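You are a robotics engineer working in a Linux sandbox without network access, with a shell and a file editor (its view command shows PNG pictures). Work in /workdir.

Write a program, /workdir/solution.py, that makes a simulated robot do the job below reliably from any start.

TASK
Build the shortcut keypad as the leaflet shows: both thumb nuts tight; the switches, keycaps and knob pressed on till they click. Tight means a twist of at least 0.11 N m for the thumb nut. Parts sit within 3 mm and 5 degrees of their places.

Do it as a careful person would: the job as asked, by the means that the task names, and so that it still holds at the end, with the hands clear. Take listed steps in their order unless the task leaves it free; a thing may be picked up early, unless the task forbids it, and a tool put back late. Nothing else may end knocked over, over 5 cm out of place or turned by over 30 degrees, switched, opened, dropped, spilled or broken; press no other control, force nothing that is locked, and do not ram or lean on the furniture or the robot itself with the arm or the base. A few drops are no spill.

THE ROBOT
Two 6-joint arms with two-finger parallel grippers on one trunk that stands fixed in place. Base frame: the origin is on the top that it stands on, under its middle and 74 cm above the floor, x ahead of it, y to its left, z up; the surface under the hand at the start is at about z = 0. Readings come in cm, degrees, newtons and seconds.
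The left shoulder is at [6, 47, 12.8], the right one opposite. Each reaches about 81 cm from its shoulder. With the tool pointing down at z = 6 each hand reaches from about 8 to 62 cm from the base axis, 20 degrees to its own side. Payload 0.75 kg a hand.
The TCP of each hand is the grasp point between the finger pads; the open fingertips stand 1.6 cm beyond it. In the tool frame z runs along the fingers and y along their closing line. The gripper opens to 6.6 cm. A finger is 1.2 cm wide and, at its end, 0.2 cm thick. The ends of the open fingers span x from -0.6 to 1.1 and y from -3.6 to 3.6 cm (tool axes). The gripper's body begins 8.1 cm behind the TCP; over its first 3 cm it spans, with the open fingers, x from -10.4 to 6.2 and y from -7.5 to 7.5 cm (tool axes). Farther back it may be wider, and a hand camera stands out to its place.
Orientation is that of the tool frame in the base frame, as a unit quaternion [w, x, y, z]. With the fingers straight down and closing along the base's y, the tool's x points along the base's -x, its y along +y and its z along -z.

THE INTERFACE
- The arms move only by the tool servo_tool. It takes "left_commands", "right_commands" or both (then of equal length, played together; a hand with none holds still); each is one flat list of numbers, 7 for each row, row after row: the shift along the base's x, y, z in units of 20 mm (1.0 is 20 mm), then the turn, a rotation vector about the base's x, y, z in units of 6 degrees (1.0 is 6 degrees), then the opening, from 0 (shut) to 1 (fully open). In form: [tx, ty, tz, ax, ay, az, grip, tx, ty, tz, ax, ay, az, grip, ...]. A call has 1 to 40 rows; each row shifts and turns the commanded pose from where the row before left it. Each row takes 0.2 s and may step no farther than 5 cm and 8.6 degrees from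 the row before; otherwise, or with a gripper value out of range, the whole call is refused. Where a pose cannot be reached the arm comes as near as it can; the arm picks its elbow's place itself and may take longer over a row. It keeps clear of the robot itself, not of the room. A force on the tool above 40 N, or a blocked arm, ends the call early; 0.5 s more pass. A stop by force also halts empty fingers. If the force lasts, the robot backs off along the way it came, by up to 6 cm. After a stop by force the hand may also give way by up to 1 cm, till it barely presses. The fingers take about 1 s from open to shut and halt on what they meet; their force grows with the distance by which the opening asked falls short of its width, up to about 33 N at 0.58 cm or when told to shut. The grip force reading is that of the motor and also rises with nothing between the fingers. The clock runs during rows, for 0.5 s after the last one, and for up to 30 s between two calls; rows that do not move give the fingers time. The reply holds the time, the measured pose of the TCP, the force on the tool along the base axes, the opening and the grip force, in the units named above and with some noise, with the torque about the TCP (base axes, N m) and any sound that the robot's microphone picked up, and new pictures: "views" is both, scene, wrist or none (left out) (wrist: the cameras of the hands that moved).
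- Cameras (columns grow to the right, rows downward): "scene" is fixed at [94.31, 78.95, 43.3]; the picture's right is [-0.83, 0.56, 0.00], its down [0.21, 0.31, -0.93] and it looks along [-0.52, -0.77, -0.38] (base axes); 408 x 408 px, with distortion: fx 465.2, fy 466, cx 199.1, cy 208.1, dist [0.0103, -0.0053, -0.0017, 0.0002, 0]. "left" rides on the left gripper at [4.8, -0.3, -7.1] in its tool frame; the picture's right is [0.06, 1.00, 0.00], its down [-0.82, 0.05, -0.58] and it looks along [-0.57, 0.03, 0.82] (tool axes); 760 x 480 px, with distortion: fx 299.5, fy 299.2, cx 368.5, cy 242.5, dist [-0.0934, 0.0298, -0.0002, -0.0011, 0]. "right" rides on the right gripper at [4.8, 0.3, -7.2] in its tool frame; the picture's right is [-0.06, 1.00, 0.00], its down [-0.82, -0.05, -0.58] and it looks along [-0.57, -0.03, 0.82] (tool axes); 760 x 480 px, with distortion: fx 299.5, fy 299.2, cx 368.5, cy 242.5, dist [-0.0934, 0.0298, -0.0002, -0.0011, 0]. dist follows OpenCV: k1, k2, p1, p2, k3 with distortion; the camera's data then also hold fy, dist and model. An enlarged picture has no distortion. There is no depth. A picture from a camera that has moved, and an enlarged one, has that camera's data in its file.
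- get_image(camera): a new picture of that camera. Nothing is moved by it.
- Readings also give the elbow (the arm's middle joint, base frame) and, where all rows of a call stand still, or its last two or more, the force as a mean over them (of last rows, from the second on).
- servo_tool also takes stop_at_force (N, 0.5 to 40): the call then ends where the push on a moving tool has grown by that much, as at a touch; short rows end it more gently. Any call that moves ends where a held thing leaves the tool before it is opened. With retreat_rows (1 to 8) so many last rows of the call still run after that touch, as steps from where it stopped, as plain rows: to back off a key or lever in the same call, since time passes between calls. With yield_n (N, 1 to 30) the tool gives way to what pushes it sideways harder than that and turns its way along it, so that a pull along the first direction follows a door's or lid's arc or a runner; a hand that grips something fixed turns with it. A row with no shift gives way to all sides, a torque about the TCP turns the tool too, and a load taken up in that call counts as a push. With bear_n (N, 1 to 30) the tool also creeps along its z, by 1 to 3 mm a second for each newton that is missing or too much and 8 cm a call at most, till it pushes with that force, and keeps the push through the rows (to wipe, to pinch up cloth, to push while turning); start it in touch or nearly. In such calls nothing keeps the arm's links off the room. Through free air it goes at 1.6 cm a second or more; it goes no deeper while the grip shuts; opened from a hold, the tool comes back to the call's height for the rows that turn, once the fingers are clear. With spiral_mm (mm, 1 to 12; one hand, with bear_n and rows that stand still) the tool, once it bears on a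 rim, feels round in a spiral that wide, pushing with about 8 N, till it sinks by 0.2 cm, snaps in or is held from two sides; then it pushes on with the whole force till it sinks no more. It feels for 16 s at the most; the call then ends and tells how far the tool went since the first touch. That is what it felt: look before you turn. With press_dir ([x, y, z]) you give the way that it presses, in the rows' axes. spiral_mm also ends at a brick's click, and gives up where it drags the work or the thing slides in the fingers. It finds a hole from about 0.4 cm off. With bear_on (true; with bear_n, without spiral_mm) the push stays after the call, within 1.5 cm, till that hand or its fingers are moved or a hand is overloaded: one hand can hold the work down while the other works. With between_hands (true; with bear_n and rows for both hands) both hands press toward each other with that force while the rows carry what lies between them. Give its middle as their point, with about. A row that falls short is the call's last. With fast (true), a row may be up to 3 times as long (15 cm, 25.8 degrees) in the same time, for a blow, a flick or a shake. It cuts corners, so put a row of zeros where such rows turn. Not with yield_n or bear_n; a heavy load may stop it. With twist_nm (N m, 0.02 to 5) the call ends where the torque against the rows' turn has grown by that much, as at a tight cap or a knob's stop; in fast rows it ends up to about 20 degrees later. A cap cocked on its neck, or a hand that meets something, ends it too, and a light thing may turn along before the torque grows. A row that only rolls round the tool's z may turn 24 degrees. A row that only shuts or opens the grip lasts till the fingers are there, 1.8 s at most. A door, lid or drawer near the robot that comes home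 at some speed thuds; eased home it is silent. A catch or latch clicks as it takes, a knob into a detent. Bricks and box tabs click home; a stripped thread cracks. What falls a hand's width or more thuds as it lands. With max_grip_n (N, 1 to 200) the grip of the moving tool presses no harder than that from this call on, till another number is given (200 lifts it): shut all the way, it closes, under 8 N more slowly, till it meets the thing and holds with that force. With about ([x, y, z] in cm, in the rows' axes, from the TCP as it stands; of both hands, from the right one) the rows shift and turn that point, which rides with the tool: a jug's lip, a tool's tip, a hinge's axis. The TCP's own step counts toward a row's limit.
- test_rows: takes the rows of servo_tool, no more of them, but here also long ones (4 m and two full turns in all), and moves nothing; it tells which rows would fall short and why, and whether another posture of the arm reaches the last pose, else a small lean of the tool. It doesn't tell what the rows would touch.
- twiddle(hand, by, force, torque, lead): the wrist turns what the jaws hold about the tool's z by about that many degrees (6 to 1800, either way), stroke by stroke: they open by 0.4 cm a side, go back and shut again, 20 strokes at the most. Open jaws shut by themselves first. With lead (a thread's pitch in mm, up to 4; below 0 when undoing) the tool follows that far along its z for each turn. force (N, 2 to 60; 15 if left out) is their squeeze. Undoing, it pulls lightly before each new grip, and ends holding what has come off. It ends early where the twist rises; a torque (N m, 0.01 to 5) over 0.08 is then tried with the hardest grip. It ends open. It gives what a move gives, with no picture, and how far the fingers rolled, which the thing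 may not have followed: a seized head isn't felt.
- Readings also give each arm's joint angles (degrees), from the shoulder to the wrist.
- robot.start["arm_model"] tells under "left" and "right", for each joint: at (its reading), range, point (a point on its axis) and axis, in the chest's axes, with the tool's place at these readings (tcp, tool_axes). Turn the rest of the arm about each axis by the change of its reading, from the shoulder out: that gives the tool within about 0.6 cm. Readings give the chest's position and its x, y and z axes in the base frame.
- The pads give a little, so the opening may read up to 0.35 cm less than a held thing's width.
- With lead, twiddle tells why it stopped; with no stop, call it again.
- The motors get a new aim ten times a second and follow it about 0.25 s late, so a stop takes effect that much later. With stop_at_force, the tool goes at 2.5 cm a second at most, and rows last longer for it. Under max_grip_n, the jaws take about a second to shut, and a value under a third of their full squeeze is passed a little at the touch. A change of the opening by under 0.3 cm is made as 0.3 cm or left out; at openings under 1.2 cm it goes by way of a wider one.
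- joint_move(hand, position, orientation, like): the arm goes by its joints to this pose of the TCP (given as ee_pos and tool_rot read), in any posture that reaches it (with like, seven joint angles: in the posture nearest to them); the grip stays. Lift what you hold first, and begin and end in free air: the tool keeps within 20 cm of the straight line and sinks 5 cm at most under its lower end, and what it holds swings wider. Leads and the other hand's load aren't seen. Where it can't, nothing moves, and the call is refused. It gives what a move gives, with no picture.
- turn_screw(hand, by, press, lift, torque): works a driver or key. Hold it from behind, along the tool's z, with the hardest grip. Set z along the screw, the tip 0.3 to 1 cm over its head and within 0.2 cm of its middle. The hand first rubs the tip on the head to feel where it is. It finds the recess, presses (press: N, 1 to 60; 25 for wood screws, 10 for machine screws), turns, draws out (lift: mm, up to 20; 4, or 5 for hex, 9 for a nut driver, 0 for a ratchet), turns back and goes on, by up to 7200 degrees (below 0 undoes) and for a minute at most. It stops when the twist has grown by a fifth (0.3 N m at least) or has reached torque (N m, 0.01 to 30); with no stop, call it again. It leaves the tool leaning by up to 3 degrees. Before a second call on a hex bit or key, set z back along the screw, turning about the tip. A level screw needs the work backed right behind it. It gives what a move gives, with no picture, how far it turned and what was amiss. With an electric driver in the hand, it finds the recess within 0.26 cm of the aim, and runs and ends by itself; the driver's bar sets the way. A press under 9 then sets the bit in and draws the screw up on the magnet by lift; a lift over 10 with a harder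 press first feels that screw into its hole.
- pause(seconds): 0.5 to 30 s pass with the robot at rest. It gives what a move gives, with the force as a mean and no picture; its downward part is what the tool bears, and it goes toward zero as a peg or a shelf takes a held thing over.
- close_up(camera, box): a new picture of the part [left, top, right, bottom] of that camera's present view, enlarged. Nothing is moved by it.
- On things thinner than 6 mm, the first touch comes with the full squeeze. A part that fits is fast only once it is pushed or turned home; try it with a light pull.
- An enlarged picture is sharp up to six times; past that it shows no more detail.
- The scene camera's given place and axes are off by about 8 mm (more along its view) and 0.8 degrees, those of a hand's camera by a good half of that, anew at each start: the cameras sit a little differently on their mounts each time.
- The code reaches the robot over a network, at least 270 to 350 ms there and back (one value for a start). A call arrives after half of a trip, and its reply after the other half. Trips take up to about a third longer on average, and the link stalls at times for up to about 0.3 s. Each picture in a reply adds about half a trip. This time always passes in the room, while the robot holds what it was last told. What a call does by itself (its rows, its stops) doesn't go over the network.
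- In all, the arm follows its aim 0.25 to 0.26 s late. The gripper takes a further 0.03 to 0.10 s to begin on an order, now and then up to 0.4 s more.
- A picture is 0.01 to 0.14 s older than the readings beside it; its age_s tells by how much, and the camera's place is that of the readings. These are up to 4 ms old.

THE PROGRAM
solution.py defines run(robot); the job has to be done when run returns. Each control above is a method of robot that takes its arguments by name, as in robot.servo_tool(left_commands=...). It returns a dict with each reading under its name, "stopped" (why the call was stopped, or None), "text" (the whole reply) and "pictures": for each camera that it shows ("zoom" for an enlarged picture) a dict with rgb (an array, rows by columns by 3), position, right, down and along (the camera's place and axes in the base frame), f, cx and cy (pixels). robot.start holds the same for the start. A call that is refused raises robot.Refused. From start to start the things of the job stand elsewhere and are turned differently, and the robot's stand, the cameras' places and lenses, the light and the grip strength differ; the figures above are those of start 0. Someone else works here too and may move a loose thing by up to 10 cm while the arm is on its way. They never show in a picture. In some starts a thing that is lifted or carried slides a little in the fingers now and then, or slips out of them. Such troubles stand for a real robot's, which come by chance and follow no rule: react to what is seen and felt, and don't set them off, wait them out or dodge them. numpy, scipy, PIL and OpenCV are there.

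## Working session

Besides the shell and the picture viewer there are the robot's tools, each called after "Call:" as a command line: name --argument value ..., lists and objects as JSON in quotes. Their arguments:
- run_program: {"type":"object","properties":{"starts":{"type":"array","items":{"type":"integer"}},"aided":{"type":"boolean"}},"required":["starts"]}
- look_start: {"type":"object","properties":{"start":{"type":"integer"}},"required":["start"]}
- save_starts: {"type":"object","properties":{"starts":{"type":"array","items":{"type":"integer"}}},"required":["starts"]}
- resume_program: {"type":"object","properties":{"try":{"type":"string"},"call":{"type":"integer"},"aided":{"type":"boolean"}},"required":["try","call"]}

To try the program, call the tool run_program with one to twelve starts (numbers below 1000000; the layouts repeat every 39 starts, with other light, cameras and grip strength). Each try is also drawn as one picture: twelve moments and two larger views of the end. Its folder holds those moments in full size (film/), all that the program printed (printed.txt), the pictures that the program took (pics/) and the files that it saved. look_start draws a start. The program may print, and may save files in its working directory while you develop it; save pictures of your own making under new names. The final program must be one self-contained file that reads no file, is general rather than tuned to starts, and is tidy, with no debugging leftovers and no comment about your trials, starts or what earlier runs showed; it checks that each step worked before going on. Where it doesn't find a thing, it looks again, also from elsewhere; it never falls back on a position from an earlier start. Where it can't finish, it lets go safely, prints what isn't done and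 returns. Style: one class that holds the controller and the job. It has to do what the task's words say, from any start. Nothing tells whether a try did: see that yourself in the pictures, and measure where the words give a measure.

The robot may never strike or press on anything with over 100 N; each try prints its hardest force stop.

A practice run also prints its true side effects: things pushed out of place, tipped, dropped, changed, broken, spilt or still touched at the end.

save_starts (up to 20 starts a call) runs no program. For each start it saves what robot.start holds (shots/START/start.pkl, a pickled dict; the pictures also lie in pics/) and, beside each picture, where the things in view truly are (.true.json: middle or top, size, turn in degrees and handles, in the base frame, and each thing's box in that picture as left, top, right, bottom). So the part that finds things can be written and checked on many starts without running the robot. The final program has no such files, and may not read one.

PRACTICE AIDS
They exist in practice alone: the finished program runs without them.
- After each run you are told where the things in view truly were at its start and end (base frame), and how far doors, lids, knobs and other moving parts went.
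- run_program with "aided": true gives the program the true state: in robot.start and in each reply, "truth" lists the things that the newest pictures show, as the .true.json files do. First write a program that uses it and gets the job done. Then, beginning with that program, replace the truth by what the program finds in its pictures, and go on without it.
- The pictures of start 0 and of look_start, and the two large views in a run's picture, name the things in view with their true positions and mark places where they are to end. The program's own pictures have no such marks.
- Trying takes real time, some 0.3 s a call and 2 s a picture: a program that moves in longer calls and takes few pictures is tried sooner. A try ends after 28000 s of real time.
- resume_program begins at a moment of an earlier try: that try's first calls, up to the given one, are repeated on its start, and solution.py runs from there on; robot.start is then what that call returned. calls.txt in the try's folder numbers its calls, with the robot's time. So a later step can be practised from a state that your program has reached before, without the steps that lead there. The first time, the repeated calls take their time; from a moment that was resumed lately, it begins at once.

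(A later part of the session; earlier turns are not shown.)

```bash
        scene = view_of(self.reply['pictures']['scene'])

        def roughly(name, y):
            spots = scan(scene, alone(name), (48, y, 0), 24, np.arange(42, 139, 6), 1.0)
            return spots[0][1] if spots else flat(48, y, 0, 90)

        self.case = roughly('case', 0)
        for arm in (self.right, self.left):
            start = self.tool(arm)
            self.move(arm, pose((max(start[0, 3], 38), start[1, 3], start[2, 3]), start[:3, :3]))
            arm.tray = self.find_large(arm, 'tray', alone('tray'), roughly('tray', 28 * arm.side), 90 * arm.side)
        self.leaflet = self.find_leaflet()
        self.find_case()

    def rest_height(self, name, point):
        """How high a loose part's underside lies at a point: on a tray, on the case or on the bench."""
        if (np.abs(carry(inv(self.case), point)[:2]) < (10.2, 2.7)).all():
            return PLATE_TOP if len(self.mounted) >= 3 else PARTS[name].seat
        return PARTS[name].rest if any(off_tray(arm.tray, point) < 0 for arm in self.arms.values()) else 0.0

    def spot_part(self, view, name, near, radius):
        """Scans a picture for a loose part. Of several alike, gives the one that is easiest to reach."""
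        part, places = PARTS[name], []
        long, reference = part.period > 90, yaw_of(view.arm.tray)
        yaws = reference + (np.arange(-60, 61, 5) if long else (-30, 0, 30) if part.period else np.zeros(1))
        hidden = [(shape, self.case @ at) for shape, at in self.body()] * (near[2] < 1.5 and not long) + self.fittings()
        for _, spot in scan(view, alone(name), near, radius, yaws, 0.6 if long else 0.35)[:2 if long else None]:
            spread = (0.6, 0.6, 0.3, 1, 1, 3 if long else 15 if part.period else 0.01)
            found = self.locate(view, alone(name), spot, spread, hidden)
            if is_part(view, name, found) and off_leaflet(self.leaflet, found.place[:3, 3]) > 1:
                height = self.rest_height(name, found.place[:3, 3])
                eye, seen = view.pose[:3, 3], found.place[:3, 3]
                yaw = reference + wrap(yaw_of(found.place) - reference, part.period or 1e-9)
                places.append(flat(*(eye + (seen - eye) * (height - eye[2]) / (seen - eye)[2]), yaw))
        return min(places, key=lambda place: norm(place[:3, 3] - view.arm.shoulder), default=None)

    def find_part(self, arm, name):
        """Looks for a loose part where the last one was lost, if one was, and on and about the hand's tray."""
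        self.make_way_for(arm)
        searches = [(self.stray, lookout) for lookout in self.lookouts(arm, self.stray, 90 * arm.side)[:2]
                    ] if self.stray is not None else []
        searches += [(None, lookout) for lookout in self.lookouts(arm, arm.tray[:3, 3], 90 * arm.side)]
        self.stray = None
        for stray, lookout in searches:
            self.travel(arm, lookout, LOOKOUT_HEIGHT - 4)
            view = self.look(arm)
            if stray is None:
                found = self.level(view, alone('tray'), arm.tray, 1.5)
                place = levelled(found.place, 0) if found.levelled else self.spot_large(view, alone('tray'), arm.tray, 14)
                arm.tray = arm.tray if place is None else place
            middles = [(*arm.tray[:2, 3], PARTS[name].rest)] if stray is None else [
                (*stray[:2], height) for height in (self.rest_height(name, self.case[:3, 3]), 0.2)]
            for middle in middles:
                place = self.spot_part(view, name, np.array(middle), 22 if stray is None else 15)
                if place is not None:
                    return place
        raise LookupError(f'no loose {PARTS[name].title} is to be seen')

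    def inspect(self, arm, name, place, slack, view=None):
        """Measures a part near its expected place, with an enlarged picture if it is small."""
        part, view = PARTS[name], view or self.look(arm)
        swing = 0.01 if not part.period else 3 if part.period > 90 else 6
        found = self.locate(view, alone(name), place, (slack, slack, 0.3, 1, 1, swing), self.fittings())
        if part.top and found.share > 0.5:
            view = self.look(arm, found.place[:3, 3], 7.5)
            found = self.locate(view, alone(name), found.place, (0.1, 0.1, 0.3, 0.7, 0.7, swing / 2), self.fittings())
        if found.share < 0.5:
            raise LookupError(f'the {part.title} is not where it was expected')
        return found.place

    def refit_load(self, view, slack):
        """Finds the held part between the fingers, where it may have slid or swung."""
        arm, load = view.arm, view.arm.load
        part = PARTS[load.name]
        spread = np.array([slack, 0.05, slack, 1, 12 * slack, 1 if part.period else 0.01])
        guess = arm.eye @ load.at
        search = 2 * slack * view.lens[0, 0] / norm(guess[:3, 3])
        found = fit(view, alone(load.name), guess, spread, view.blockers, search, (12, 8, 5, 3, 2.5, 2))
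        if found.share > 0.45:
            load.at = inv(arm.eye) @ found.pose
        return found.share > 0.45

    def sight(self, arm, slack, extra=()):
        """Measures the case, and the held part above it, in one picture."""
        view = self.look(arm)
        if arm.load:
            if not (self.refit_load(view, 0.15) or self.refit_load(view, 0.6)):
                raise RuntimeError(f'the {PARTS[arm.load.name].title} sits askew in the fingers')
            view.blockers.append((SHAPES[arm.load.name], arm.eye @ arm.load.at))
        for allowed in (slack, 2.0):
            found = self.level(view, self.body() + list(extra), self.case, allowed, self.fittings())
            if found.share > 0.55 and found.count > 25:
                self.case = levelled(found.place, 0)
                return view
        raise LookupError('the case is not where it was expected')

    # ------------------------------------------------------------ bringing the case within reach

    def best_tilt(self, arm, places, points, yaw, tilts):
        """The most that an arm has to spare at all of some points on the case, with any one of some tilts."""
        return np.max([np.min([self.spare(arm, places @ pinching(point, yaw, tilt)) for point in points], 0).clip(None, 3.5)
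                       - 0.03 * (tilt - tilts[0]) for tilt in tilts], 0)

    def spare_round(self, arm, places, stud, yaws):
        """What an upright hand has to spare over a stud while it faces each of these ways."""
        spots = np.broadcast_to(np.eye(4), places.shape).copy()
        spots[..., :3, 3] = (places @ flat(*stud, 2.8))[..., :3, 3]
        return np.array([self.spare(arm, spots @ pinching((0, 0, 0), yaw, 0, ROLL_AXIS)) for yaw in yaws])

    def nut_options(self, places, stud):
        """(spare, arm, x): either hand may screw a nut on, once the left one has set it down on the plate at x."""
        options = []
        for arm in self.arms.values():
            ring = self.spare_round(arm, places, stud, range(0, 360, 30))
            stroke = minimum_filter1d(ring, 6, axis=0, mode='wrap').max(0)
            for x in (0.6, -1.8, -4.2):
                spot = (x, 0, PLATE_TOP + 2)
                shared = np.minimum(self.spare(arm, places @ pinching(spot, 0)), self.spare(self.left, places @ pinching(spot, 0, 25)))
                options.append((np.minimum(stroke, shared + 0.5).clip(None, 3.5) - 0.2 * (arm is self.right), arm, x))
        return options

    def comfort(self, places, stage):
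        """What the arms have to spare for a stage of the work, with the case at these places."""
        if stage == LAYING:
            return self.best_tilt(self.right, places, ((0, 0, 1), (0, -4, 5), (0, 4, 5)), 180, LONG_TILTS)
        if stage == SCREWING:
            return np.min([np.max([option[0] for option in self.nut_options(places, stud)], 0)
                           for stud in STUDS if ('nut', *stud) not in self.mounted], 0)
        points = ((KEYS['red'], 0, 2.5), (KEYS['red'] - 1, 0, CARRY_HEIGHT), (DIAL, 0, 3))
        return np.minimum(self.best_tilt(self.left, places, points, 0, SMALL_TILTS[:2]),
                          self.best_tilt(self.left, places, points, 0, SMALL_TILTS[2:]))

    def gaps(self, places):
        """How far the case stays from the leaflet and the end of the work area, and from the trays."""
        rim = spread_out(places, CASE_RIM)
        bounds = np.minimum(off_leaflet(self.leaflet, rim), self.left.tray[1, 3] + 11 - rim[..., 1])
        return bounds.min(-1), np.min([off_tray(arm.tray, rim).min(-1) for arm in self.arms.values()], 0)

    def case_grips(self, stage):
        """(arm, x, grasp) for the ways to hold the case. Once it is screwed together it may be held by its middle."""
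        return [(arm, x, pinching((arm.side * x, 0, PARTS['case'].pinch), 90 - 90 * arm.side, tilt))
                for x, tilt in ((0, 15), (2.5, 18), (4.5, 18), (6.5, 20), (8, 25))[stage != KEYING:] for arm in self.arms.values()]

    def route(self, stage):
        """The places that lead the case to where it suits a stage best. Only a screwed-up case may cross a tray."""
        places = bench_grid(self.leaflet)
        bounds, trays = self.gaps(places)
        apart = norm(places[..., :2, 3] - self.case[:2, 3], axis=-1) + 10 * norm(places[..., :2, 0] - self.case[:2, 0], axis=-1)
        free = (bounds > 0.7) & (trays > (-7 if stage == KEYING else 0.7)) | (apart < 2.5)
        reach = np.full(free.shape, -np.inf)
        reach[free] = np.max([self.spare(arm, places[free] @ grasp) for arm, x, grasp in self.case_grips(stage) if x in (2.5, 8)], 0)
        least = np.min([bounds, trays.clip(0), reach + 1], 0)
        toll = np.where(reach > -1, 1 + np.clip(2.5 - least, 0, 3) ** 2 + (trays < 0.7) * (6 - trays), np.inf)
        costs = travel_costs(toll, np.unravel_index(apart.argmin(), apart.shape))
        gap = np.minimum(bounds, trays)
        cells = np.argwhere(np.isfinite(costs) & (gap > 1))
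        price = costs[tuple(cells.T)] + 40 * np.maximum(2 - gap[tuple(cells.T)], 0) ** 2
        for later in range(stage, KEYING + 1):
            lack = np.maximum(3 - self.comfort(places[tuple(cells.T)], later), 0)
            price += 60 * lack ** 2 if later == stage else np.minimum(12 * lack ** 2, 40)
            order = np.argsort(price)[:2000]
            cells, price = cells[order], price[order]
        return places[way_to(costs, cells[0])] if len(cells) else self.case[None]

    def bring_case(self, stage):
        """Moves the case till the arms can do this stage of the work on it with ease."""
        for _ in range(5):
            now = self.comfort(self.case, stage)
            if now > 2.2:
                return
            way = self.route(stage)
            if self.comfort(way[-1], stage) < now + 0.7:
                break
            self.shift_case(way, stage)
        if self.comfort(self.case, stage) < -0.5:
            raise RuntimeError('there is no room to work on the case')

    def choose_case_grip(self, way, stage):
        """The hold that takes the case farthest along a way: (arm, grasp, the number of places it gets through)."""
        aloft, options = self.gaps(way)[1] < 0.7, []
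        aloft[:np.argmin(aloft)] = False
        for arm, x, grasp in self.case_grips(stage):
            spare = self.spare(arm, way @ grasp)
            count = np.argmin([*((spare > min(spare[0], 0.5) - 0.5) & ~(aloft & (x > 0))), False])
            if aloft[:count + 4].any() and count < len(way):
                count = max(np.argmax(aloft) - 4, 0)
            if count > 1:
                options.append((count + 20 * min(spare[0] - 1.5, 0) + min(spare[:count].min(), 2) - 0.2 * x, arm, grasp, count))
        if not options:
            raise RuntimeError('the case is out of reach')
        return max(options, key=lambda option: option[0])[1:]

    def shift_case(self, way, stage):
        """Slides the case along a way, as far as one hold goes, and lifts it only where it crosses a tray."""
        arm, grasp, count = self.choose_case_grip(way, stage)
        self.make_way_for(arm)
        arm.grip, expected = 1.0, self.case
        for height in (8, 4):
            self.travel(arm, raised(self.case, height) @ grasp, 8)
            self.sight(arm, 1.0)
        if norm(between(expected, self.case)[:3]) > 2.5:
            return
        self.settle(arm, raised(self.case, 2.2) @ grasp, 0.2, height=0.4)
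        self.settle(arm, self.case @ grasp, 0.2, 3, height=0.25)
        self.clasp(arm, 'case', self.case)
        aloft, height, last = self.gaps(way)[1] < 0.7, 0.3, self.case
        aloft[:np.argmin(aloft)] = False
        stops = np.linspace(0, count - 1, int(np.ceil(count / 6)) + 1).astype(int)
        for before, after in zip(stops, stops[1:]):
            wanted = 3.5 if aloft[before:after + 1].any() else 0.3
            if wanted != height:
                height = wanted
                self.settle(arm, raised(last, height) @ inv(arm.load.at), 0.4, 2, height=0.5)
            last = way[after]
            self.move(arm, raised(last, height) @ inv(arm.load.at), pace=1.5)
            self.case = levelled(self.tool(arm) @ arm.load.at, 0)
        self.settle(arm, raised(last, 0.2) @ inv(arm.load.at), 0.3, 2, height=0.5)
        self.move(arm, raised(last, -0.1) @ inv(arm.load.at), pace=1, touching=True)
        self.case = levelled(self.tool(arm) @ arm.load.at, 0)
        self.release(arm, 6)
        self.sight(arm, 1.0)

    # ------------------------------------------------------------ taking and leaving parts

    def choose_grasp(self, arm, name, place, seats):
        """The tool's pose in a part's frame that suits both where the part lies and where it goes."""
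        part, options = PARTS[name], []
        ways = [(180, tilt) for tilt in LONG_TILTS] if part.period > 90 else [(0, tilt) for tilt in SMALL_TILTS] + [(180, 0)]
        for yaw, tilt in ways:
            dip = 0 if part.period > 90 else 0.4 * np.sin(np.radians(tilt))
            tips = max(part.pinch + dip, 0.2 - place[2, 3])
            grasp = pinching(UP * tips, yaw, tilt, ROLL_AXIS if name == 'nut' and not tilt else PAD_MIDDLE)
            spare = min(self.spare(arm, frame @ grasp) for frame in (place, raised(place, 5), *seats))
            outward = arm.side * (carry(place @ grasp, (-10.4, 0, -8.1))[1] - arm.tray[1, 3]) - 13
            options.append((min(spare, 3) - 0.03 * tilt - 0.1 * (yaw > 0) - 0.1 * max(outward, 0), grasp))
        return max(options, key=lambda option: option[0])[1]

    def clasp(self, arm, name, place):
        self.set_opening(arm, 0)
        arm.load = Record(name=name, at=inv(self.tool(arm)) @ place, source=place)
        if not self.is_holding(arm):
            raise RuntimeError(f'the fingers missed the {PARTS[name].title}')

    def release(self, arm, rise):
        """Opens the fingers a little wider than what they hold and lifts them clear."""
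        load, arm.load = arm.load, None
        self.set_opening(arm, PARTS[load.name].width + 1.2)
        self.move(arm, raised(self.tool(arm), rise))

    def pick(self, arm, name, place, grasp):
        """Closes in on a part, measuring it on the way down, takes it and lifts it."""
        part, rest = PARTS[name], place[2, 3]
        arm.grip = min((part.width + 1.3) / FULL_OPENING, 1)
        for height, slack in ((5, 0.8), (2, 0.4)):
            self.travel(arm, raised(place, height) @ grasp, CARRY_HEIGHT)
            view = self.look(arm)
            if name in ('board', 'plate'):
                self.level(view, alone(name), place, slack)
            elif rest == PLATE_TOP:
                self.level(view, self.body(), self.case, slack, self.fittings() + [(SHAPES[name], place)])
            elif height > 2:
                self.level(view, alone('tray'), arm.tray, 1.0)
            seen = self.inspect(arm, name, place, slack, view)
            place = levelled(seen, seen[2, 3] if part.top else rest)
        if part.period > 90:
            self.settle(arm, raised(place, 1.4) @ grasp, 0.15, 3, height=0.3)
        self.settle(arm, place @ grasp, 0.12, 5, height=0.1)
        self.clasp(arm, name, place)
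        arm.load.at[1, 3] = 0
        self.move(arm, raised(place, 4.5) @ grasp)
        view = self.look(arm, (self.tool(arm) @ arm.load.at)[:3, 3], 7.5) if part.top else self.look(arm)
        if not (self.refit_load(view, 0.2) or self.refit_load(view, 0.6)):
            raise RuntimeError(f'the {part.title} sits askew in the fingers')

    def set_down(self, arm, place):
        """Stands the held part on a level spot and lets go of it."""
        self.travel(arm, raised(place, 0.7) @ inv(arm.load.at), CARRY_HEIGHT + 0.5)
        self.settle(arm, raised(place, 0.5) @ inv(arm.load.at), 0.15, 3, height=0.2)
        self.move(arm, raised(place, -0.15) @ inv(arm.load.at), pace=1, touching=True)
        self.release(arm, 4)

    def recover(self):
        """After a setback: lays a part that is still held back where it came from, and lifts the hands clear."""
        for arm in self.arms.values():
            try:
                if arm.load and arm.load.name != 'case':
                    if self.is_holding(arm):
                        self.stray = arm.load.source[:3, 3]
                        self.set_down(arm, arm.load.source)
                    else:
                        self.stray = (self.tool(arm) @ arm.load.at)[:3, 3]
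            except SETBACKS as setback:
                print(f'Then {setback}.')
            try:
                if arm.load:
                    self.release(arm, 2)
                if not arm.parked:
                    self.move(arm, raised(self.tool(arm), max(10 - self.tool(arm)[2, 3], 0)))
            except SETBACKS as setback:
                print(f'Then {setback}.')

    # ------------------------------------------------------------ mounting parts

    def over(self, arm, seat, height, offset=(0, 0)):
        """The tool pose that holds its part above a seat on the case."""
        return self.case @ flat(*offset, height) @ seat @ inv(arm.load.at)

    def height_of_load(self, arm):
        return (self.tool(arm) @ arm.load.at)[2, 3]

    def lower_on(self, arm, seat, span=1.0):
        """Lowers the held part till it has found its stud, hole or stem, feeling round about while it is blocked."""
        part = PARTS[arm.load.name]
        for offset in PROBES:
            self.settle(arm, self.over(arm, seat, part.hover, offset), 0.05 + 0.002 * span, 10, span, 0.12)
            self.move(arm, self.over(arm, seat, part.probe, offset), pace=1, touching=True)
            if self.height_of_load(arm) < part.blocked:
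                return offset
            self.move(arm, self.over(arm, seat, part.hover + 0.5, offset))
            if part.period > 90:
                self.refit_load(self.look(arm), 0.15)
            else:
                self.sight(arm, 0.3)
        raise RuntimeError(f'the {part.title} does not go onto its seat')

    def is_seated(self, arm, name, seat):
        """Tells from a picture whether a part sits on its seat; if not, notes where to look for it."""
        part = PARTS[name]
        place = self.case @ flat(z=part.seat) @ seat
        self.stray = place[:3, 3]
        view = self.look(arm)
        whole = alone('case') if part.period > 90 else self.body()
        case = self.level(view, whole, self.case, 0.5, self.fittings() + [(SHAPES[name], place)])
        if case.share > 0.55 and case.count > 25:
            self.case = levelled(case.place, 0)
            place = self.case @ flat(z=part.seat) @ seat
        if part.top:
            view = self.look(arm, place[:3, 3], 7.5)
        hidden = self.fittings() + [(SHAPES['case'], self.case)] * (name == 'weight')
        found = self.locate(view, alone(name), place, (0.3, 0.3, 0.4, 3, 3, 3 if part.period else 0.01), hidden)
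        miss = between(place, found.place)
        if found.share > 0.45 and norm(miss[:3]) < 0.3 and np.degrees(norm(miss[3:])) < (2.5 if part.period > 90 else 6):
            self.stray = None
        return self.stray is None

    def lay_in(self, name):
        """Lays the weight in its pocket, or the board or the plate over the studs."""
        arm, part, seat = self.right, PARTS[name], np.eye(4)
        place = self.find_part(arm, name)
        self.pick(arm, name, place, self.choose_grasp(arm, name, place, [self.case @ flat(0, y, 5.5) for y in (-4, 4)]))
        sightings = []
        for side in (-4, 4):
            self.travel(arm, self.over(arm, seat, 5.5, (0, side)), 5.5)
            self.sight(arm, 1.0)
            sightings.append(self.case)
        self.case = stepped(sightings[0], between(*sightings) / 2)
        self.move(arm, self.over(arm, seat, 5.5))
        self.settle(arm, self.over(arm, seat, part.hover + 0.8), 0.2, 3, height=0.4)
        if name == 'weight':
            self.sight(arm, 0.3)
            self.settle(arm, self.over(arm, seat, part.hover), 0.045, 25, 5.5)
        else:
            self.refit_load(self.look(arm), 0.15)
            offset = self.lower_on(arm, seat, 8.6)
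            self.move(arm, self.over(arm, seat, part.seat - 0.05, offset), pace=1, touching=True)
        self.release(arm, 5)
        if not self.is_seated(arm, name, seat):
            raise RuntimeError(f'the {part.title} is not in its place')

    def press_on(self, name, x):
        """Sets a switch, a keycap or the knob on its seat and presses till it clicks."""
        arm, part, seat = self.left, PARTS[name], flat(x)
        place = self.find_part(arm, name)
        grasp = self.choose_grasp(arm, name, place, [self.case @ flat(x, 0, z) for z in (part.seat, CARRY_HEIGHT)])
        self.pick(arm, name, place, grasp)
        self.travel(arm, self.over(arm, seat, CARRY_HEIGHT), CARRY_HEIGHT)
        self.sight(arm, 1.0)
        self.move(arm, self.over(arm, seat, part.hover + 0.7))
        self.sight(arm, 0.3)
        self.clicked = False
        offset = self.lower_on(arm, seat)
        self.push(arm, self.over(arm, seat, part.seat, offset), (0, 0.3, 0.6))
        self.release(arm, 2.5)
        for _ in range(2):
            if not self.clicked:
                self.press_with_tips(arm, part, x, grasp)
        self.move(arm, raised(self.tool(arm), 1.5))
        if not (self.is_seated(arm, name, seat) or self.clicked):
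            raise RuntimeError(f'the {part.title} is not in its place')
        self.stray = None
        return self.clicked

    def push(self, arm, level, depths):
        """Aims ever deeper below a pose, which presses ever harder, till there is a click or the push is firm."""
        for depth in depths:
            if self.clicked or self.reply[arm.name + '_contact_force'][2] > 31:
                break
            self.move(arm, raised(level, -depth), pace=1, touching=True)

    def press_with_tips(self, arm, part, x, grasp):
        self.set_opening(arm, 0)
        tilt = lean_of(grasp)
        top = pinching((x, 0, part.seat + part.top), yaw_of(grasp @ pose(rotation=DOWN)), tilt, PAD_MIDDLE - 0.35 * (tilt > 5))
        self.move(arm, raised(self.case @ top, 1.5))
        self.sight(arm, 0.3)
        self.settle(arm, raised(self.case @ top, 0.8), 0.08, 8, height=0.2)
        self.push(arm, self.case @ top, np.arange(0.3, 1.9, 0.25))
        self.move(arm, raised(self.case @ top, 2.5))

    def fetch_nut(self, stud):
        """Gets a nut into an upright hand that can turn it on a stud, by way of the plate if need be."""
        _, arm, x = max(self.nut_options(self.case, stud), key=lambda option: option[0])
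        place = self.find_part(self.left, 'nut')
        seats = [self.case @ flat(x, 0, z) for z in (PLATE_TOP, CARRY_HEIGHT)]
        grasp = self.choose_grasp(self.left, 'nut', place, seats)
        self.pick(self.left, 'nut', place, grasp)
        if arm is self.right or lean_of(grasp) > 1:
            self.travel(self.left, self.over(self.left, flat(x), CARRY_HEIGHT - 1), CARRY_HEIGHT)
            self.sight(self.left, 1.0)
            self.set_down(self.left, self.case @ flat(x, 0, PLATE_TOP))
            self.stray = carry(self.case, (x, 0, PLATE_TOP))
            self.make_way_for(arm)
            grasp = pinching(UP * 0.5, 0, 0, ROLL_AXIS)
            self.travel(arm, self.case @ flat(x, 0, PLATE_TOP + 5) @ grasp, CARRY_HEIGHT + 2)
            self.sight(arm, 1.0, [(SHAPES['nut'], flat(x, 0, PLATE_TOP))])
            self.pick(arm, 'nut', self.case @ flat(x, 0, PLATE_TOP), grasp)
            self.stray = None
        return arm

    def stroke_for(self, arm, stud):
        """The way that a hand faces at the start of its longest free stroke on a stud, and that stroke's angle."""
        yaws = self.heading(arm, self.case @ flat(*stud)) + np.arange(150, -151, -10)
        spare = self.spare_round(arm, self.case, stud, yaws)
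        runs, _ = label(spare > min(2, minimum_filter1d(spare, 13, mode='constant', cval=-99).max()) - 0.01)
        longest = yaws[runs == np.bincount(runs)[1:].argmax() + 1]
        return longest[0], longest[0] - longest[-1]

    def regrip_nut(self, arm, stud, turned):
        """Opens, rolls back and takes the nut anew with the fingertips clear of the plate. Gives the stroke's angle."""
        arm.load = None
        self.set_opening(arm, 3.6)
        yaw, stroke = self.stroke_for(arm, stud)
        heading = self.heading(arm, self.tool(arm))
        back = wrap(yaw - heading) - wrap(yaw_of(self.tool(arm) @ pose(rotation=DOWN)) - heading)
        if abs(back) > 5:
            self.roll(arm, -back, 24)
        self.sight(arm, 0.4, [(SHAPES['nut'], flat(*stud, max(2.9 - NUT_PITCH * turned / 360, PLATE_TOP)))])
        self.settle(arm, pinching(carry(self.case, (*stud, 2.9)), yaw, 0, ROLL_AXIS), 0.12, 5, height=0.12)
        self.clasp(arm, 'nut', self.case @ flat(*stud, PLATE_TOP))
        arm.load = None
        return stroke

    def twist(self, arm):
        """The torque with which the nut resists the wrist, in N m."""
        return -np.dot(self.reply[arm.name + '_moment'], self.read(arm)[:3, 2])

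    def screw_on(self, stud):
        """Starts a nut on a stud, runs it down stroke by stroke and makes it tight."""
        arm = self.fetch_nut(stud)
        yaw, stroke = self.stroke_for(arm, stud)
        seat = flat(*stud, 0, yaw - yaw_of(self.case) - yaw_of(inv(arm.load.at) @ pose(rotation=DOWN)))
        self.travel(arm, self.over(arm, seat, CARRY_HEIGHT), CARRY_HEIGHT)
        self.sight(arm, 1.0)
        self.move(arm, self.over(arm, seat, PARTS['nut'].hover + 0.7))
        self.sight(arm, 0.3)
        self.lower_on(arm, seat)
        self.stray = carry(self.case, (*stud, PLATE_TOP))
        turned = self.roll(arm, stroke, 24, NUT_PITCH)
        while turned < 4000:
            stroke = self.regrip_nut(arm, stud, turned)
            near_end = turned + stroke > 1750
            turned += self.roll(arm, stroke, 8 if near_end else 24, NUT_PITCH, twist_nm=0.1 if near_end else 0.16)
            if self.reply['stopped'] and self.snug_up(arm, stud, turned):
                self.set_opening(arm, 4)
                self.move(arm, raised(self.tool(arm), 4))
                if not self.is_seated(arm, 'nut', flat(*stud)):
                    raise RuntimeError('the thumb nut is not down on the plate')
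                return
        raise RuntimeError('the thumb nut does not get tight')

    def snug_up(self, arm, stud, turned):
        """Turns a nut on in small steps while bearing down on it. Tells whether it then resists with enough twist."""
        self.regrip_nut(arm, stud, turned)
        self.send(arm, [raised(arm.aim, -0.35)])
        twists = []
        for _ in range(9):
            self.roll(arm, 4, 4)
            twists.append(self.twist(arm))
            if len(twists) > 1 and np.mean(twists[-2:]) > SNUG_TWIST:
                break
        self.send(arm, [raised(arm.aim, 0.35)])
        return np.mean(twists[-2:]) > SNUG_TWIST - 0.04

    # ------------------------------------------------------------ the job

    def mount(self, name, x, y):
        """One step of the leaflet, begun anew after a setback."""
        for attempt in range(5):
            try:
                if attempt:
                    self.find_case()
                if name == 'nut':
                    self.bring_case(SCREWING)
                    self.screw_on((x, y))
                elif PARTS[name].top:
                    self.bring_case(KEYING)
                    if not self.press_on(name, x):
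                        print(f'The {PARTS[name].title} is pressed home firmly, but no click was heard.')
                else:
                    self.bring_case(LAYING)
                    self.lay_in(name)
                self.mounted.append((name, x, y))
                return
            except SETBACKS as setback:
                print(f'Setback with the {PARTS[name].title}: {setback}.')
                self.recover()
        raise RuntimeError(f'the {PARTS[name].title} could not be mounted')

    def build(self):
        try:
            if self.case is None:
                self.survey()
            for step in STEPS[len(self.mounted):]:
                self.mount(*step)
            print('The keypad is built.')
        except (*SETBACKS, self.robot.Refused) as failure:
            self.recover()
            missing = ', '.join(PARTS[name].title for name, _, _ in STEPS[len(self.mounted):])
            print(f'Stopped, as {failure}. Not mounted: {missing}.')
        for arm in self.arms.values():
            self.park(arm)


def run(robot):
    KeypadBuilder(robot).build()
E
python3 - <<'E'
p='/workdir/src/e_control.py'; s=open(p).read()
s=s.replace("        if found.share > 0.55 and found.count > 40:\n","        found.levelled = found.share > 0.55 and found.count > 40\n        if found.levelled:\n")
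s=s.replace("CARRY_HEIGHT, LOOKOUT_HEIGHT = 6.0, 13.0\n","CARRY_HEIGHT, LOOKOUT_HEIGHT = 6.0, 13.0\nNUT_PITCH, SNUG_TWIST = 0.1, 0.22\n")
s=s.replace('''def alone(name):
    return [(SHAPES[name], np.eye(4))]
''','''def alone(name):
    return [(SHAPES[name], np.eye(4))]


def is_part(view, name, found):
    """Whether a fit shows this part. A switch and a nut are both dark, but only the switch has a red middle."""
    if found.share < 0.6 or found.count < 10:
        return False
    middle = project(view, carry(found.pose, oblong(0.4, 0.4, 1.3)))
    return name not in ('switch', 'nut') or (lookup(paint_map(view, 'red'), middle[None]).mean() > 0.3) == (name == 'switch')
''')
open(p,'w').write(s)
p='/workdir/src/c_vision.py'; s=open(p).read()
s=s.replace('''def scan(view, shape, middle, radius, yaws, step):
    """Slides a shape's outline''','''def scan(view, group, middle, radius, yaws, step):
    """Slides a group's outline''')
s=s.replace("outline(view, [(shape, to_camera @ flat(*centre, yaw))], [], 4)","outline(view, [(shape, to_camera @ flat(*centre, yaw) @ at) for shape, at in group], [], 4)")
open(p,'w').write(s)
p='/workdir/src/a_geometry.py'; s=open(p).read()
s=s.replace("from scipy.ndimage import minimum_filter","from scipy.ndimage import label, minimum_filter, minimum_filter1d")
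open(p,'w').write(s)
E
cat > ../dev/plan5.py <<'E'
from lib import *
from lay2 import layout,R2,drawlay,px,box
import sys
def mk(L):
    s=KeypadBuilder.__new__(KeypadBuilder)
    s.left=Record(name='left',side=1,shoulder=np.array([6,47,12.8]),tray=flat(*L['B'][:2],0,L['B'][2]))
    s.right=Record(name='right',side=-1,shoulder=np.array([6,-47,12.8]),tray=flat(*L['A'][:2],0,L['A'][2]))
    s.arms=dict(left=s.left,right=s.right); s.mounted=[]
    lf=L['leaf']; s.leaflet=flat(*(lf[:2]+R2(lf[2])@[21,-9.65]),0,lf[2]); s.case=flat(*L['case'][:2],0,L['case'][2])
    return s
ims=[]
for n in map(int,sys.argv[2:]):
    L=layout(n); p=mk(L); im=drawlay(L,n); out=f'{n:2d}'; t0=time.time()
    def shift(way,stage):
        global out
        arm,g,c=p.choose_case_grip(way,stage); b,t=p.gaps(way[:c]); sp=p.spare(arm,way[:c]@g)
        out+=f' {arm.name[0]}{abs(carry(g,UP*1.6)[0]):.0f}:{c}/{len(way)} sp{sp[0]:.1f},{sp.min():.1f} g{min(b.min(),t[1:].min()):.1f}'; p.case=way[c-1]
        cv2.polylines(im,[px(way[:c,:2,3])],False,(0,120,255))
    p.shift_case=shift
    for stage,col in enumerate(((255,0,0),(0,160,0),(0,0,255))):
        out+=' |'
        try: p.bring_case(stage)
        except RuntimeError as e: out+=str(e)
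        out+=f' c{p.comfort(p.case,stage):.1f}'
        if stage==1:
            for st in STUDS:
                _,a,x=max(p.nut_options(p.case,st),key=lambda o:o[0]); out+=f' {a.name[0]}{p.stroke_for(a,st)[1]:.0f}'
        cv2.polylines(im,[px(box(np.r_[p.case[:2,3],yaw_of(p.case)],20.4,5.4))],True,col)
    print(out,'%.0fs'%(time.time()-t0),flush=True); cv2.imwrite(f'/tmp/lay{n:02d}.png',im)
E
cd ../dev && (OMP_NUM_THREADS=1 python3 plan5.py a $(seq 0 19) > /tmp/p1.txt & OMP_NUM_THREADS=1 python3 plan5.py b $(seq 20 38) > /tmp/p2.txt; wait); cat /tmp/p1.txt /tmp/p2.txt; python3 grid.py 5 1 /tmp/lay*.png
```

```text
 0 | l3:2/10 sp2.2,1.4 g3.8 r7:9/9 sp-3.7,-3.7 g2.5 c3.0 | r3:4/20 sp2.2,0.4 g2.0 l3:17/17 sp-1.1,-1.1 g2.0 c3.2 l270 l260 | c3.5 7s
 1 | c3.0 | l3:20/20 sp3.9,2.2 g1.9 c3.3 l300 r300 | c3.1 2s
 2 | r3:3/3 sp2.8,2.8 g2.5 c3.2 | r8:33/33 sp9.0,1.1 g1.4 c2.9 l240 l230 | c3.3 3s
 3 | c2.9 | r3:32/32 sp6.6,2.1 g1.8 c2.8 l250 r220 | c2.5 2s
 4 | c3.2 | r3:18/18 sp7.4,3.0 g1.9 c1.8 r150 r300 | r0:7/7 sp7.1,3.2 g1.1there is no room to work on the case c-3.8 6s
 5 | l3:25/25 sp4.4,4.3 g2.5 c3.2 | c2.9 l300 r300 | l0:4/4 sp6.1,4.1 g3.4 c3.0 3s
 6 | r7:5/5 sp1.2,1.2 g3.9 c3.2 | r8:33/34 sp12.1,0.4 g1.1 c2.5 l230 l250 | c3.2 3s
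 7 | c2.4 | r8:25/25 sp9.6,2.0 g1.8 c3.5 l230 l300 | c3.2 2s
 8 | c2.7 | r5:29/29 sp7.3,1.9 g1.4 c2.9 l250 l240 | c3.5 2s
 9 | l8:4/5 sp3.5,1.1 g2.7 r3:2/2 sp5.1,5.1 g3.2 c3.2 | r8:28/28 sp10.0,1.4 g2.0 c3.3 l300 l230 | c3.5 5s
10 | l3:8/14 sp6.5,0.6 g3.0 r8:5/7 sp-2.4,-2.5 g3.8 r3:3/3 sp3.0,2.6 g2.5 c2.9 | r3:8/12 sp2.6,0.7 g2.5 l3:5/5 sp1.7,1.7 g1.5 c3.0 l300 l240 | c3.5 8s
11 | r3:4/4 sp3.0,3.0 g2.6 c3.2 | r8:28/28 sp10.1,1.2 g2.0 c3.1 l300 l300 | c3.5 3s
12 | l7:20/20 sp2.8,2.8 g1.9 c2.5 | r8:11/11 sp5.6,1.6 g2.3 c3.1 l300 l300 | c2.9 3s
13 | c3.2 | r3:27/27 sp5.4,1.9 g2.5 c1.6 r140 r240 | r0:7/7 sp2.7,2.7 g1.3there is no room to work on the case c-4.2 6s
14 | r5:6/6 sp1.9,1.9 g2.6 c3.0 | r3:22/22 sp6.2,3.4 g1.4 c1.9 l300 r300 | l0:6/6 sp3.7,1.6 g1.0 c-0.3 9s
15 | l3:21/21 sp4.1,3.8 g2.5 c3.0 | c2.9 l300 r300 | l0:4/4 sp6.1,4.1 g2.2 c3.1 3s
16 | r3:3/3 sp4.2,4.2 g3.6 c3.2 | r3:17/17 sp7.4,7.4 g1.4there is no room to work on the case c-0.7 r130 r300 | r0:9/9 sp6.5,0.7 g1.2there is no room to work on the case c-4.5 9s
17 | l3:24/24 sp2.9,2.9 g2.6 c3.0 | l3:6/6 sp6.6,2.7 g2.5 c2.8 l250 r240 | l0:3/3 sp2.7,2.1 g2.0 c2.8 5s
18 | l5:29/29 sp2.1,2.1 g2.5 c3.0 | c2.9 l300 r300 | c3.0 2s
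19 | r3:2/2 sp5.0,5.0 g2.5 c3.1 | r8:39/41 sp9.1,0.4 g0.8 c3.1 l240 l250 | c3.2 3s
20 | r3:3/3 sp4.5,4.5 g2.5 c3.2 | r3:28/28 sp7.0,0.7 g1.2 c0.2 l120 r120 |there is no room to work on the case c-3.0 6s
21 | r3:3/3 sp4.1,4.1 g2.7 c3.2 | r5:33/33 sp8.9,1.9 g1.6 c3.0 l240 l300 | c3.5 3s
22 | r3:2/2 sp5.0,5.0 g2.7 c3.2 | r8:30/30 sp10.1,2.3 g2.1 c3.3 l300 l300 | c3.5 4s
23 | r3:27/27 sp5.6,4.9 g2.1 c3.0 | c2.3 l300 r300 | l0:5/5 sp5.5,3.4 g2.5 c3.1 3s
24 | c3.2 | r7:28/28 sp7.8,3.4 g2.1 c3.0 l260 l240 | c3.5 2s
25 | l3:18/18 sp7.2,5.7 g2.4 c3.0 | l3:14/14 sp5.7,5.7 g2.5 c3.1 l300 l300 | c3.3 3s
26 | r3:4/4 sp3.7,3.0 g1.9 c3.1 | r8:23/28 sp9.4,0.6 g2.0 l5:6/6 sp1.7,1.7 g2.2 c3.2 l300 l230 | c3.5 4s
27 | l3:30/30 sp2.0,2.0 g2.5 c2.8 | c2.5 l300 r260 | c2.9 1s
28 | l3:8/14 sp4.0,0.8 g3.4 r5:7/7 sp-2.3,-2.3 g1.7 c1.5 | r3:7/11 sp0.8,0.7 g1.8 l3:5/5 sp1.2,1.2 g2.0 c3.2 l300 l240 | l0:2/2 sp4.9,4.9 g2.0 c3.1 9s
29 | r8:9/26 sp1.3,0.1 g3.2 l5:18/18 sp1.6,1.6 g2.8 c3.2 | c2.9 l300 r300 | l0:4/4 sp5.2,5.2 g2.7 c3.1 4s
30 | r3:34/34 sp2.6,2.6 g3.1 c3.2 | c2.3 l300 r300 | l0:5/5 sp3.7,3.4 g2.7 c3.1 3s
31 | c2.4 | r8:31/32 sp7.6,0.0 g1.5 c2.5 l230 l220 | c3.2 2s
32 | r5:25/25 sp1.9,1.9 g2.5 c3.0 | c3.0 l300 r300 | l0:4/4 sp6.1,4.1 g2.7 c3.0 3s
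33 | r3:24/24 sp6.0,5.4 g2.5 c3.0 | c2.9 l300 r300 | l0:4/4 sp5.4,3.4 g2.9 c2.9 2s
34 | l3:31/31 sp2.4,1.7 g2.3 c3.0 | c2.6 l300 r300 | c2.3 1s
35 | r3:2/2 sp3.1,3.1 g2.6 c3.2 | r8:26/28 sp7.4,0.4 g2.0 l3:3/3 sp3.4,3.4 g2.2 c3.2 l300 l220 | c3.5 4s
36 | r3:30/30 sp4.6,4.6 g2.3 c3.2 | c2.6 l300 r300 | l0:4/4 sp4.7,4.1 g2.2 c3.0 3s
37 | r3:28/28 sp4.9,4.9 g2.0 c2.8 | c2.8 l300 r300 | l0:5/5 sp3.9,2.7 g2.2 c3.1 3s
38 | c3.2 | r7:38/38 sp6.7,1.4 g1.1 c2.9 l240 l230 | c3.3 2s
```

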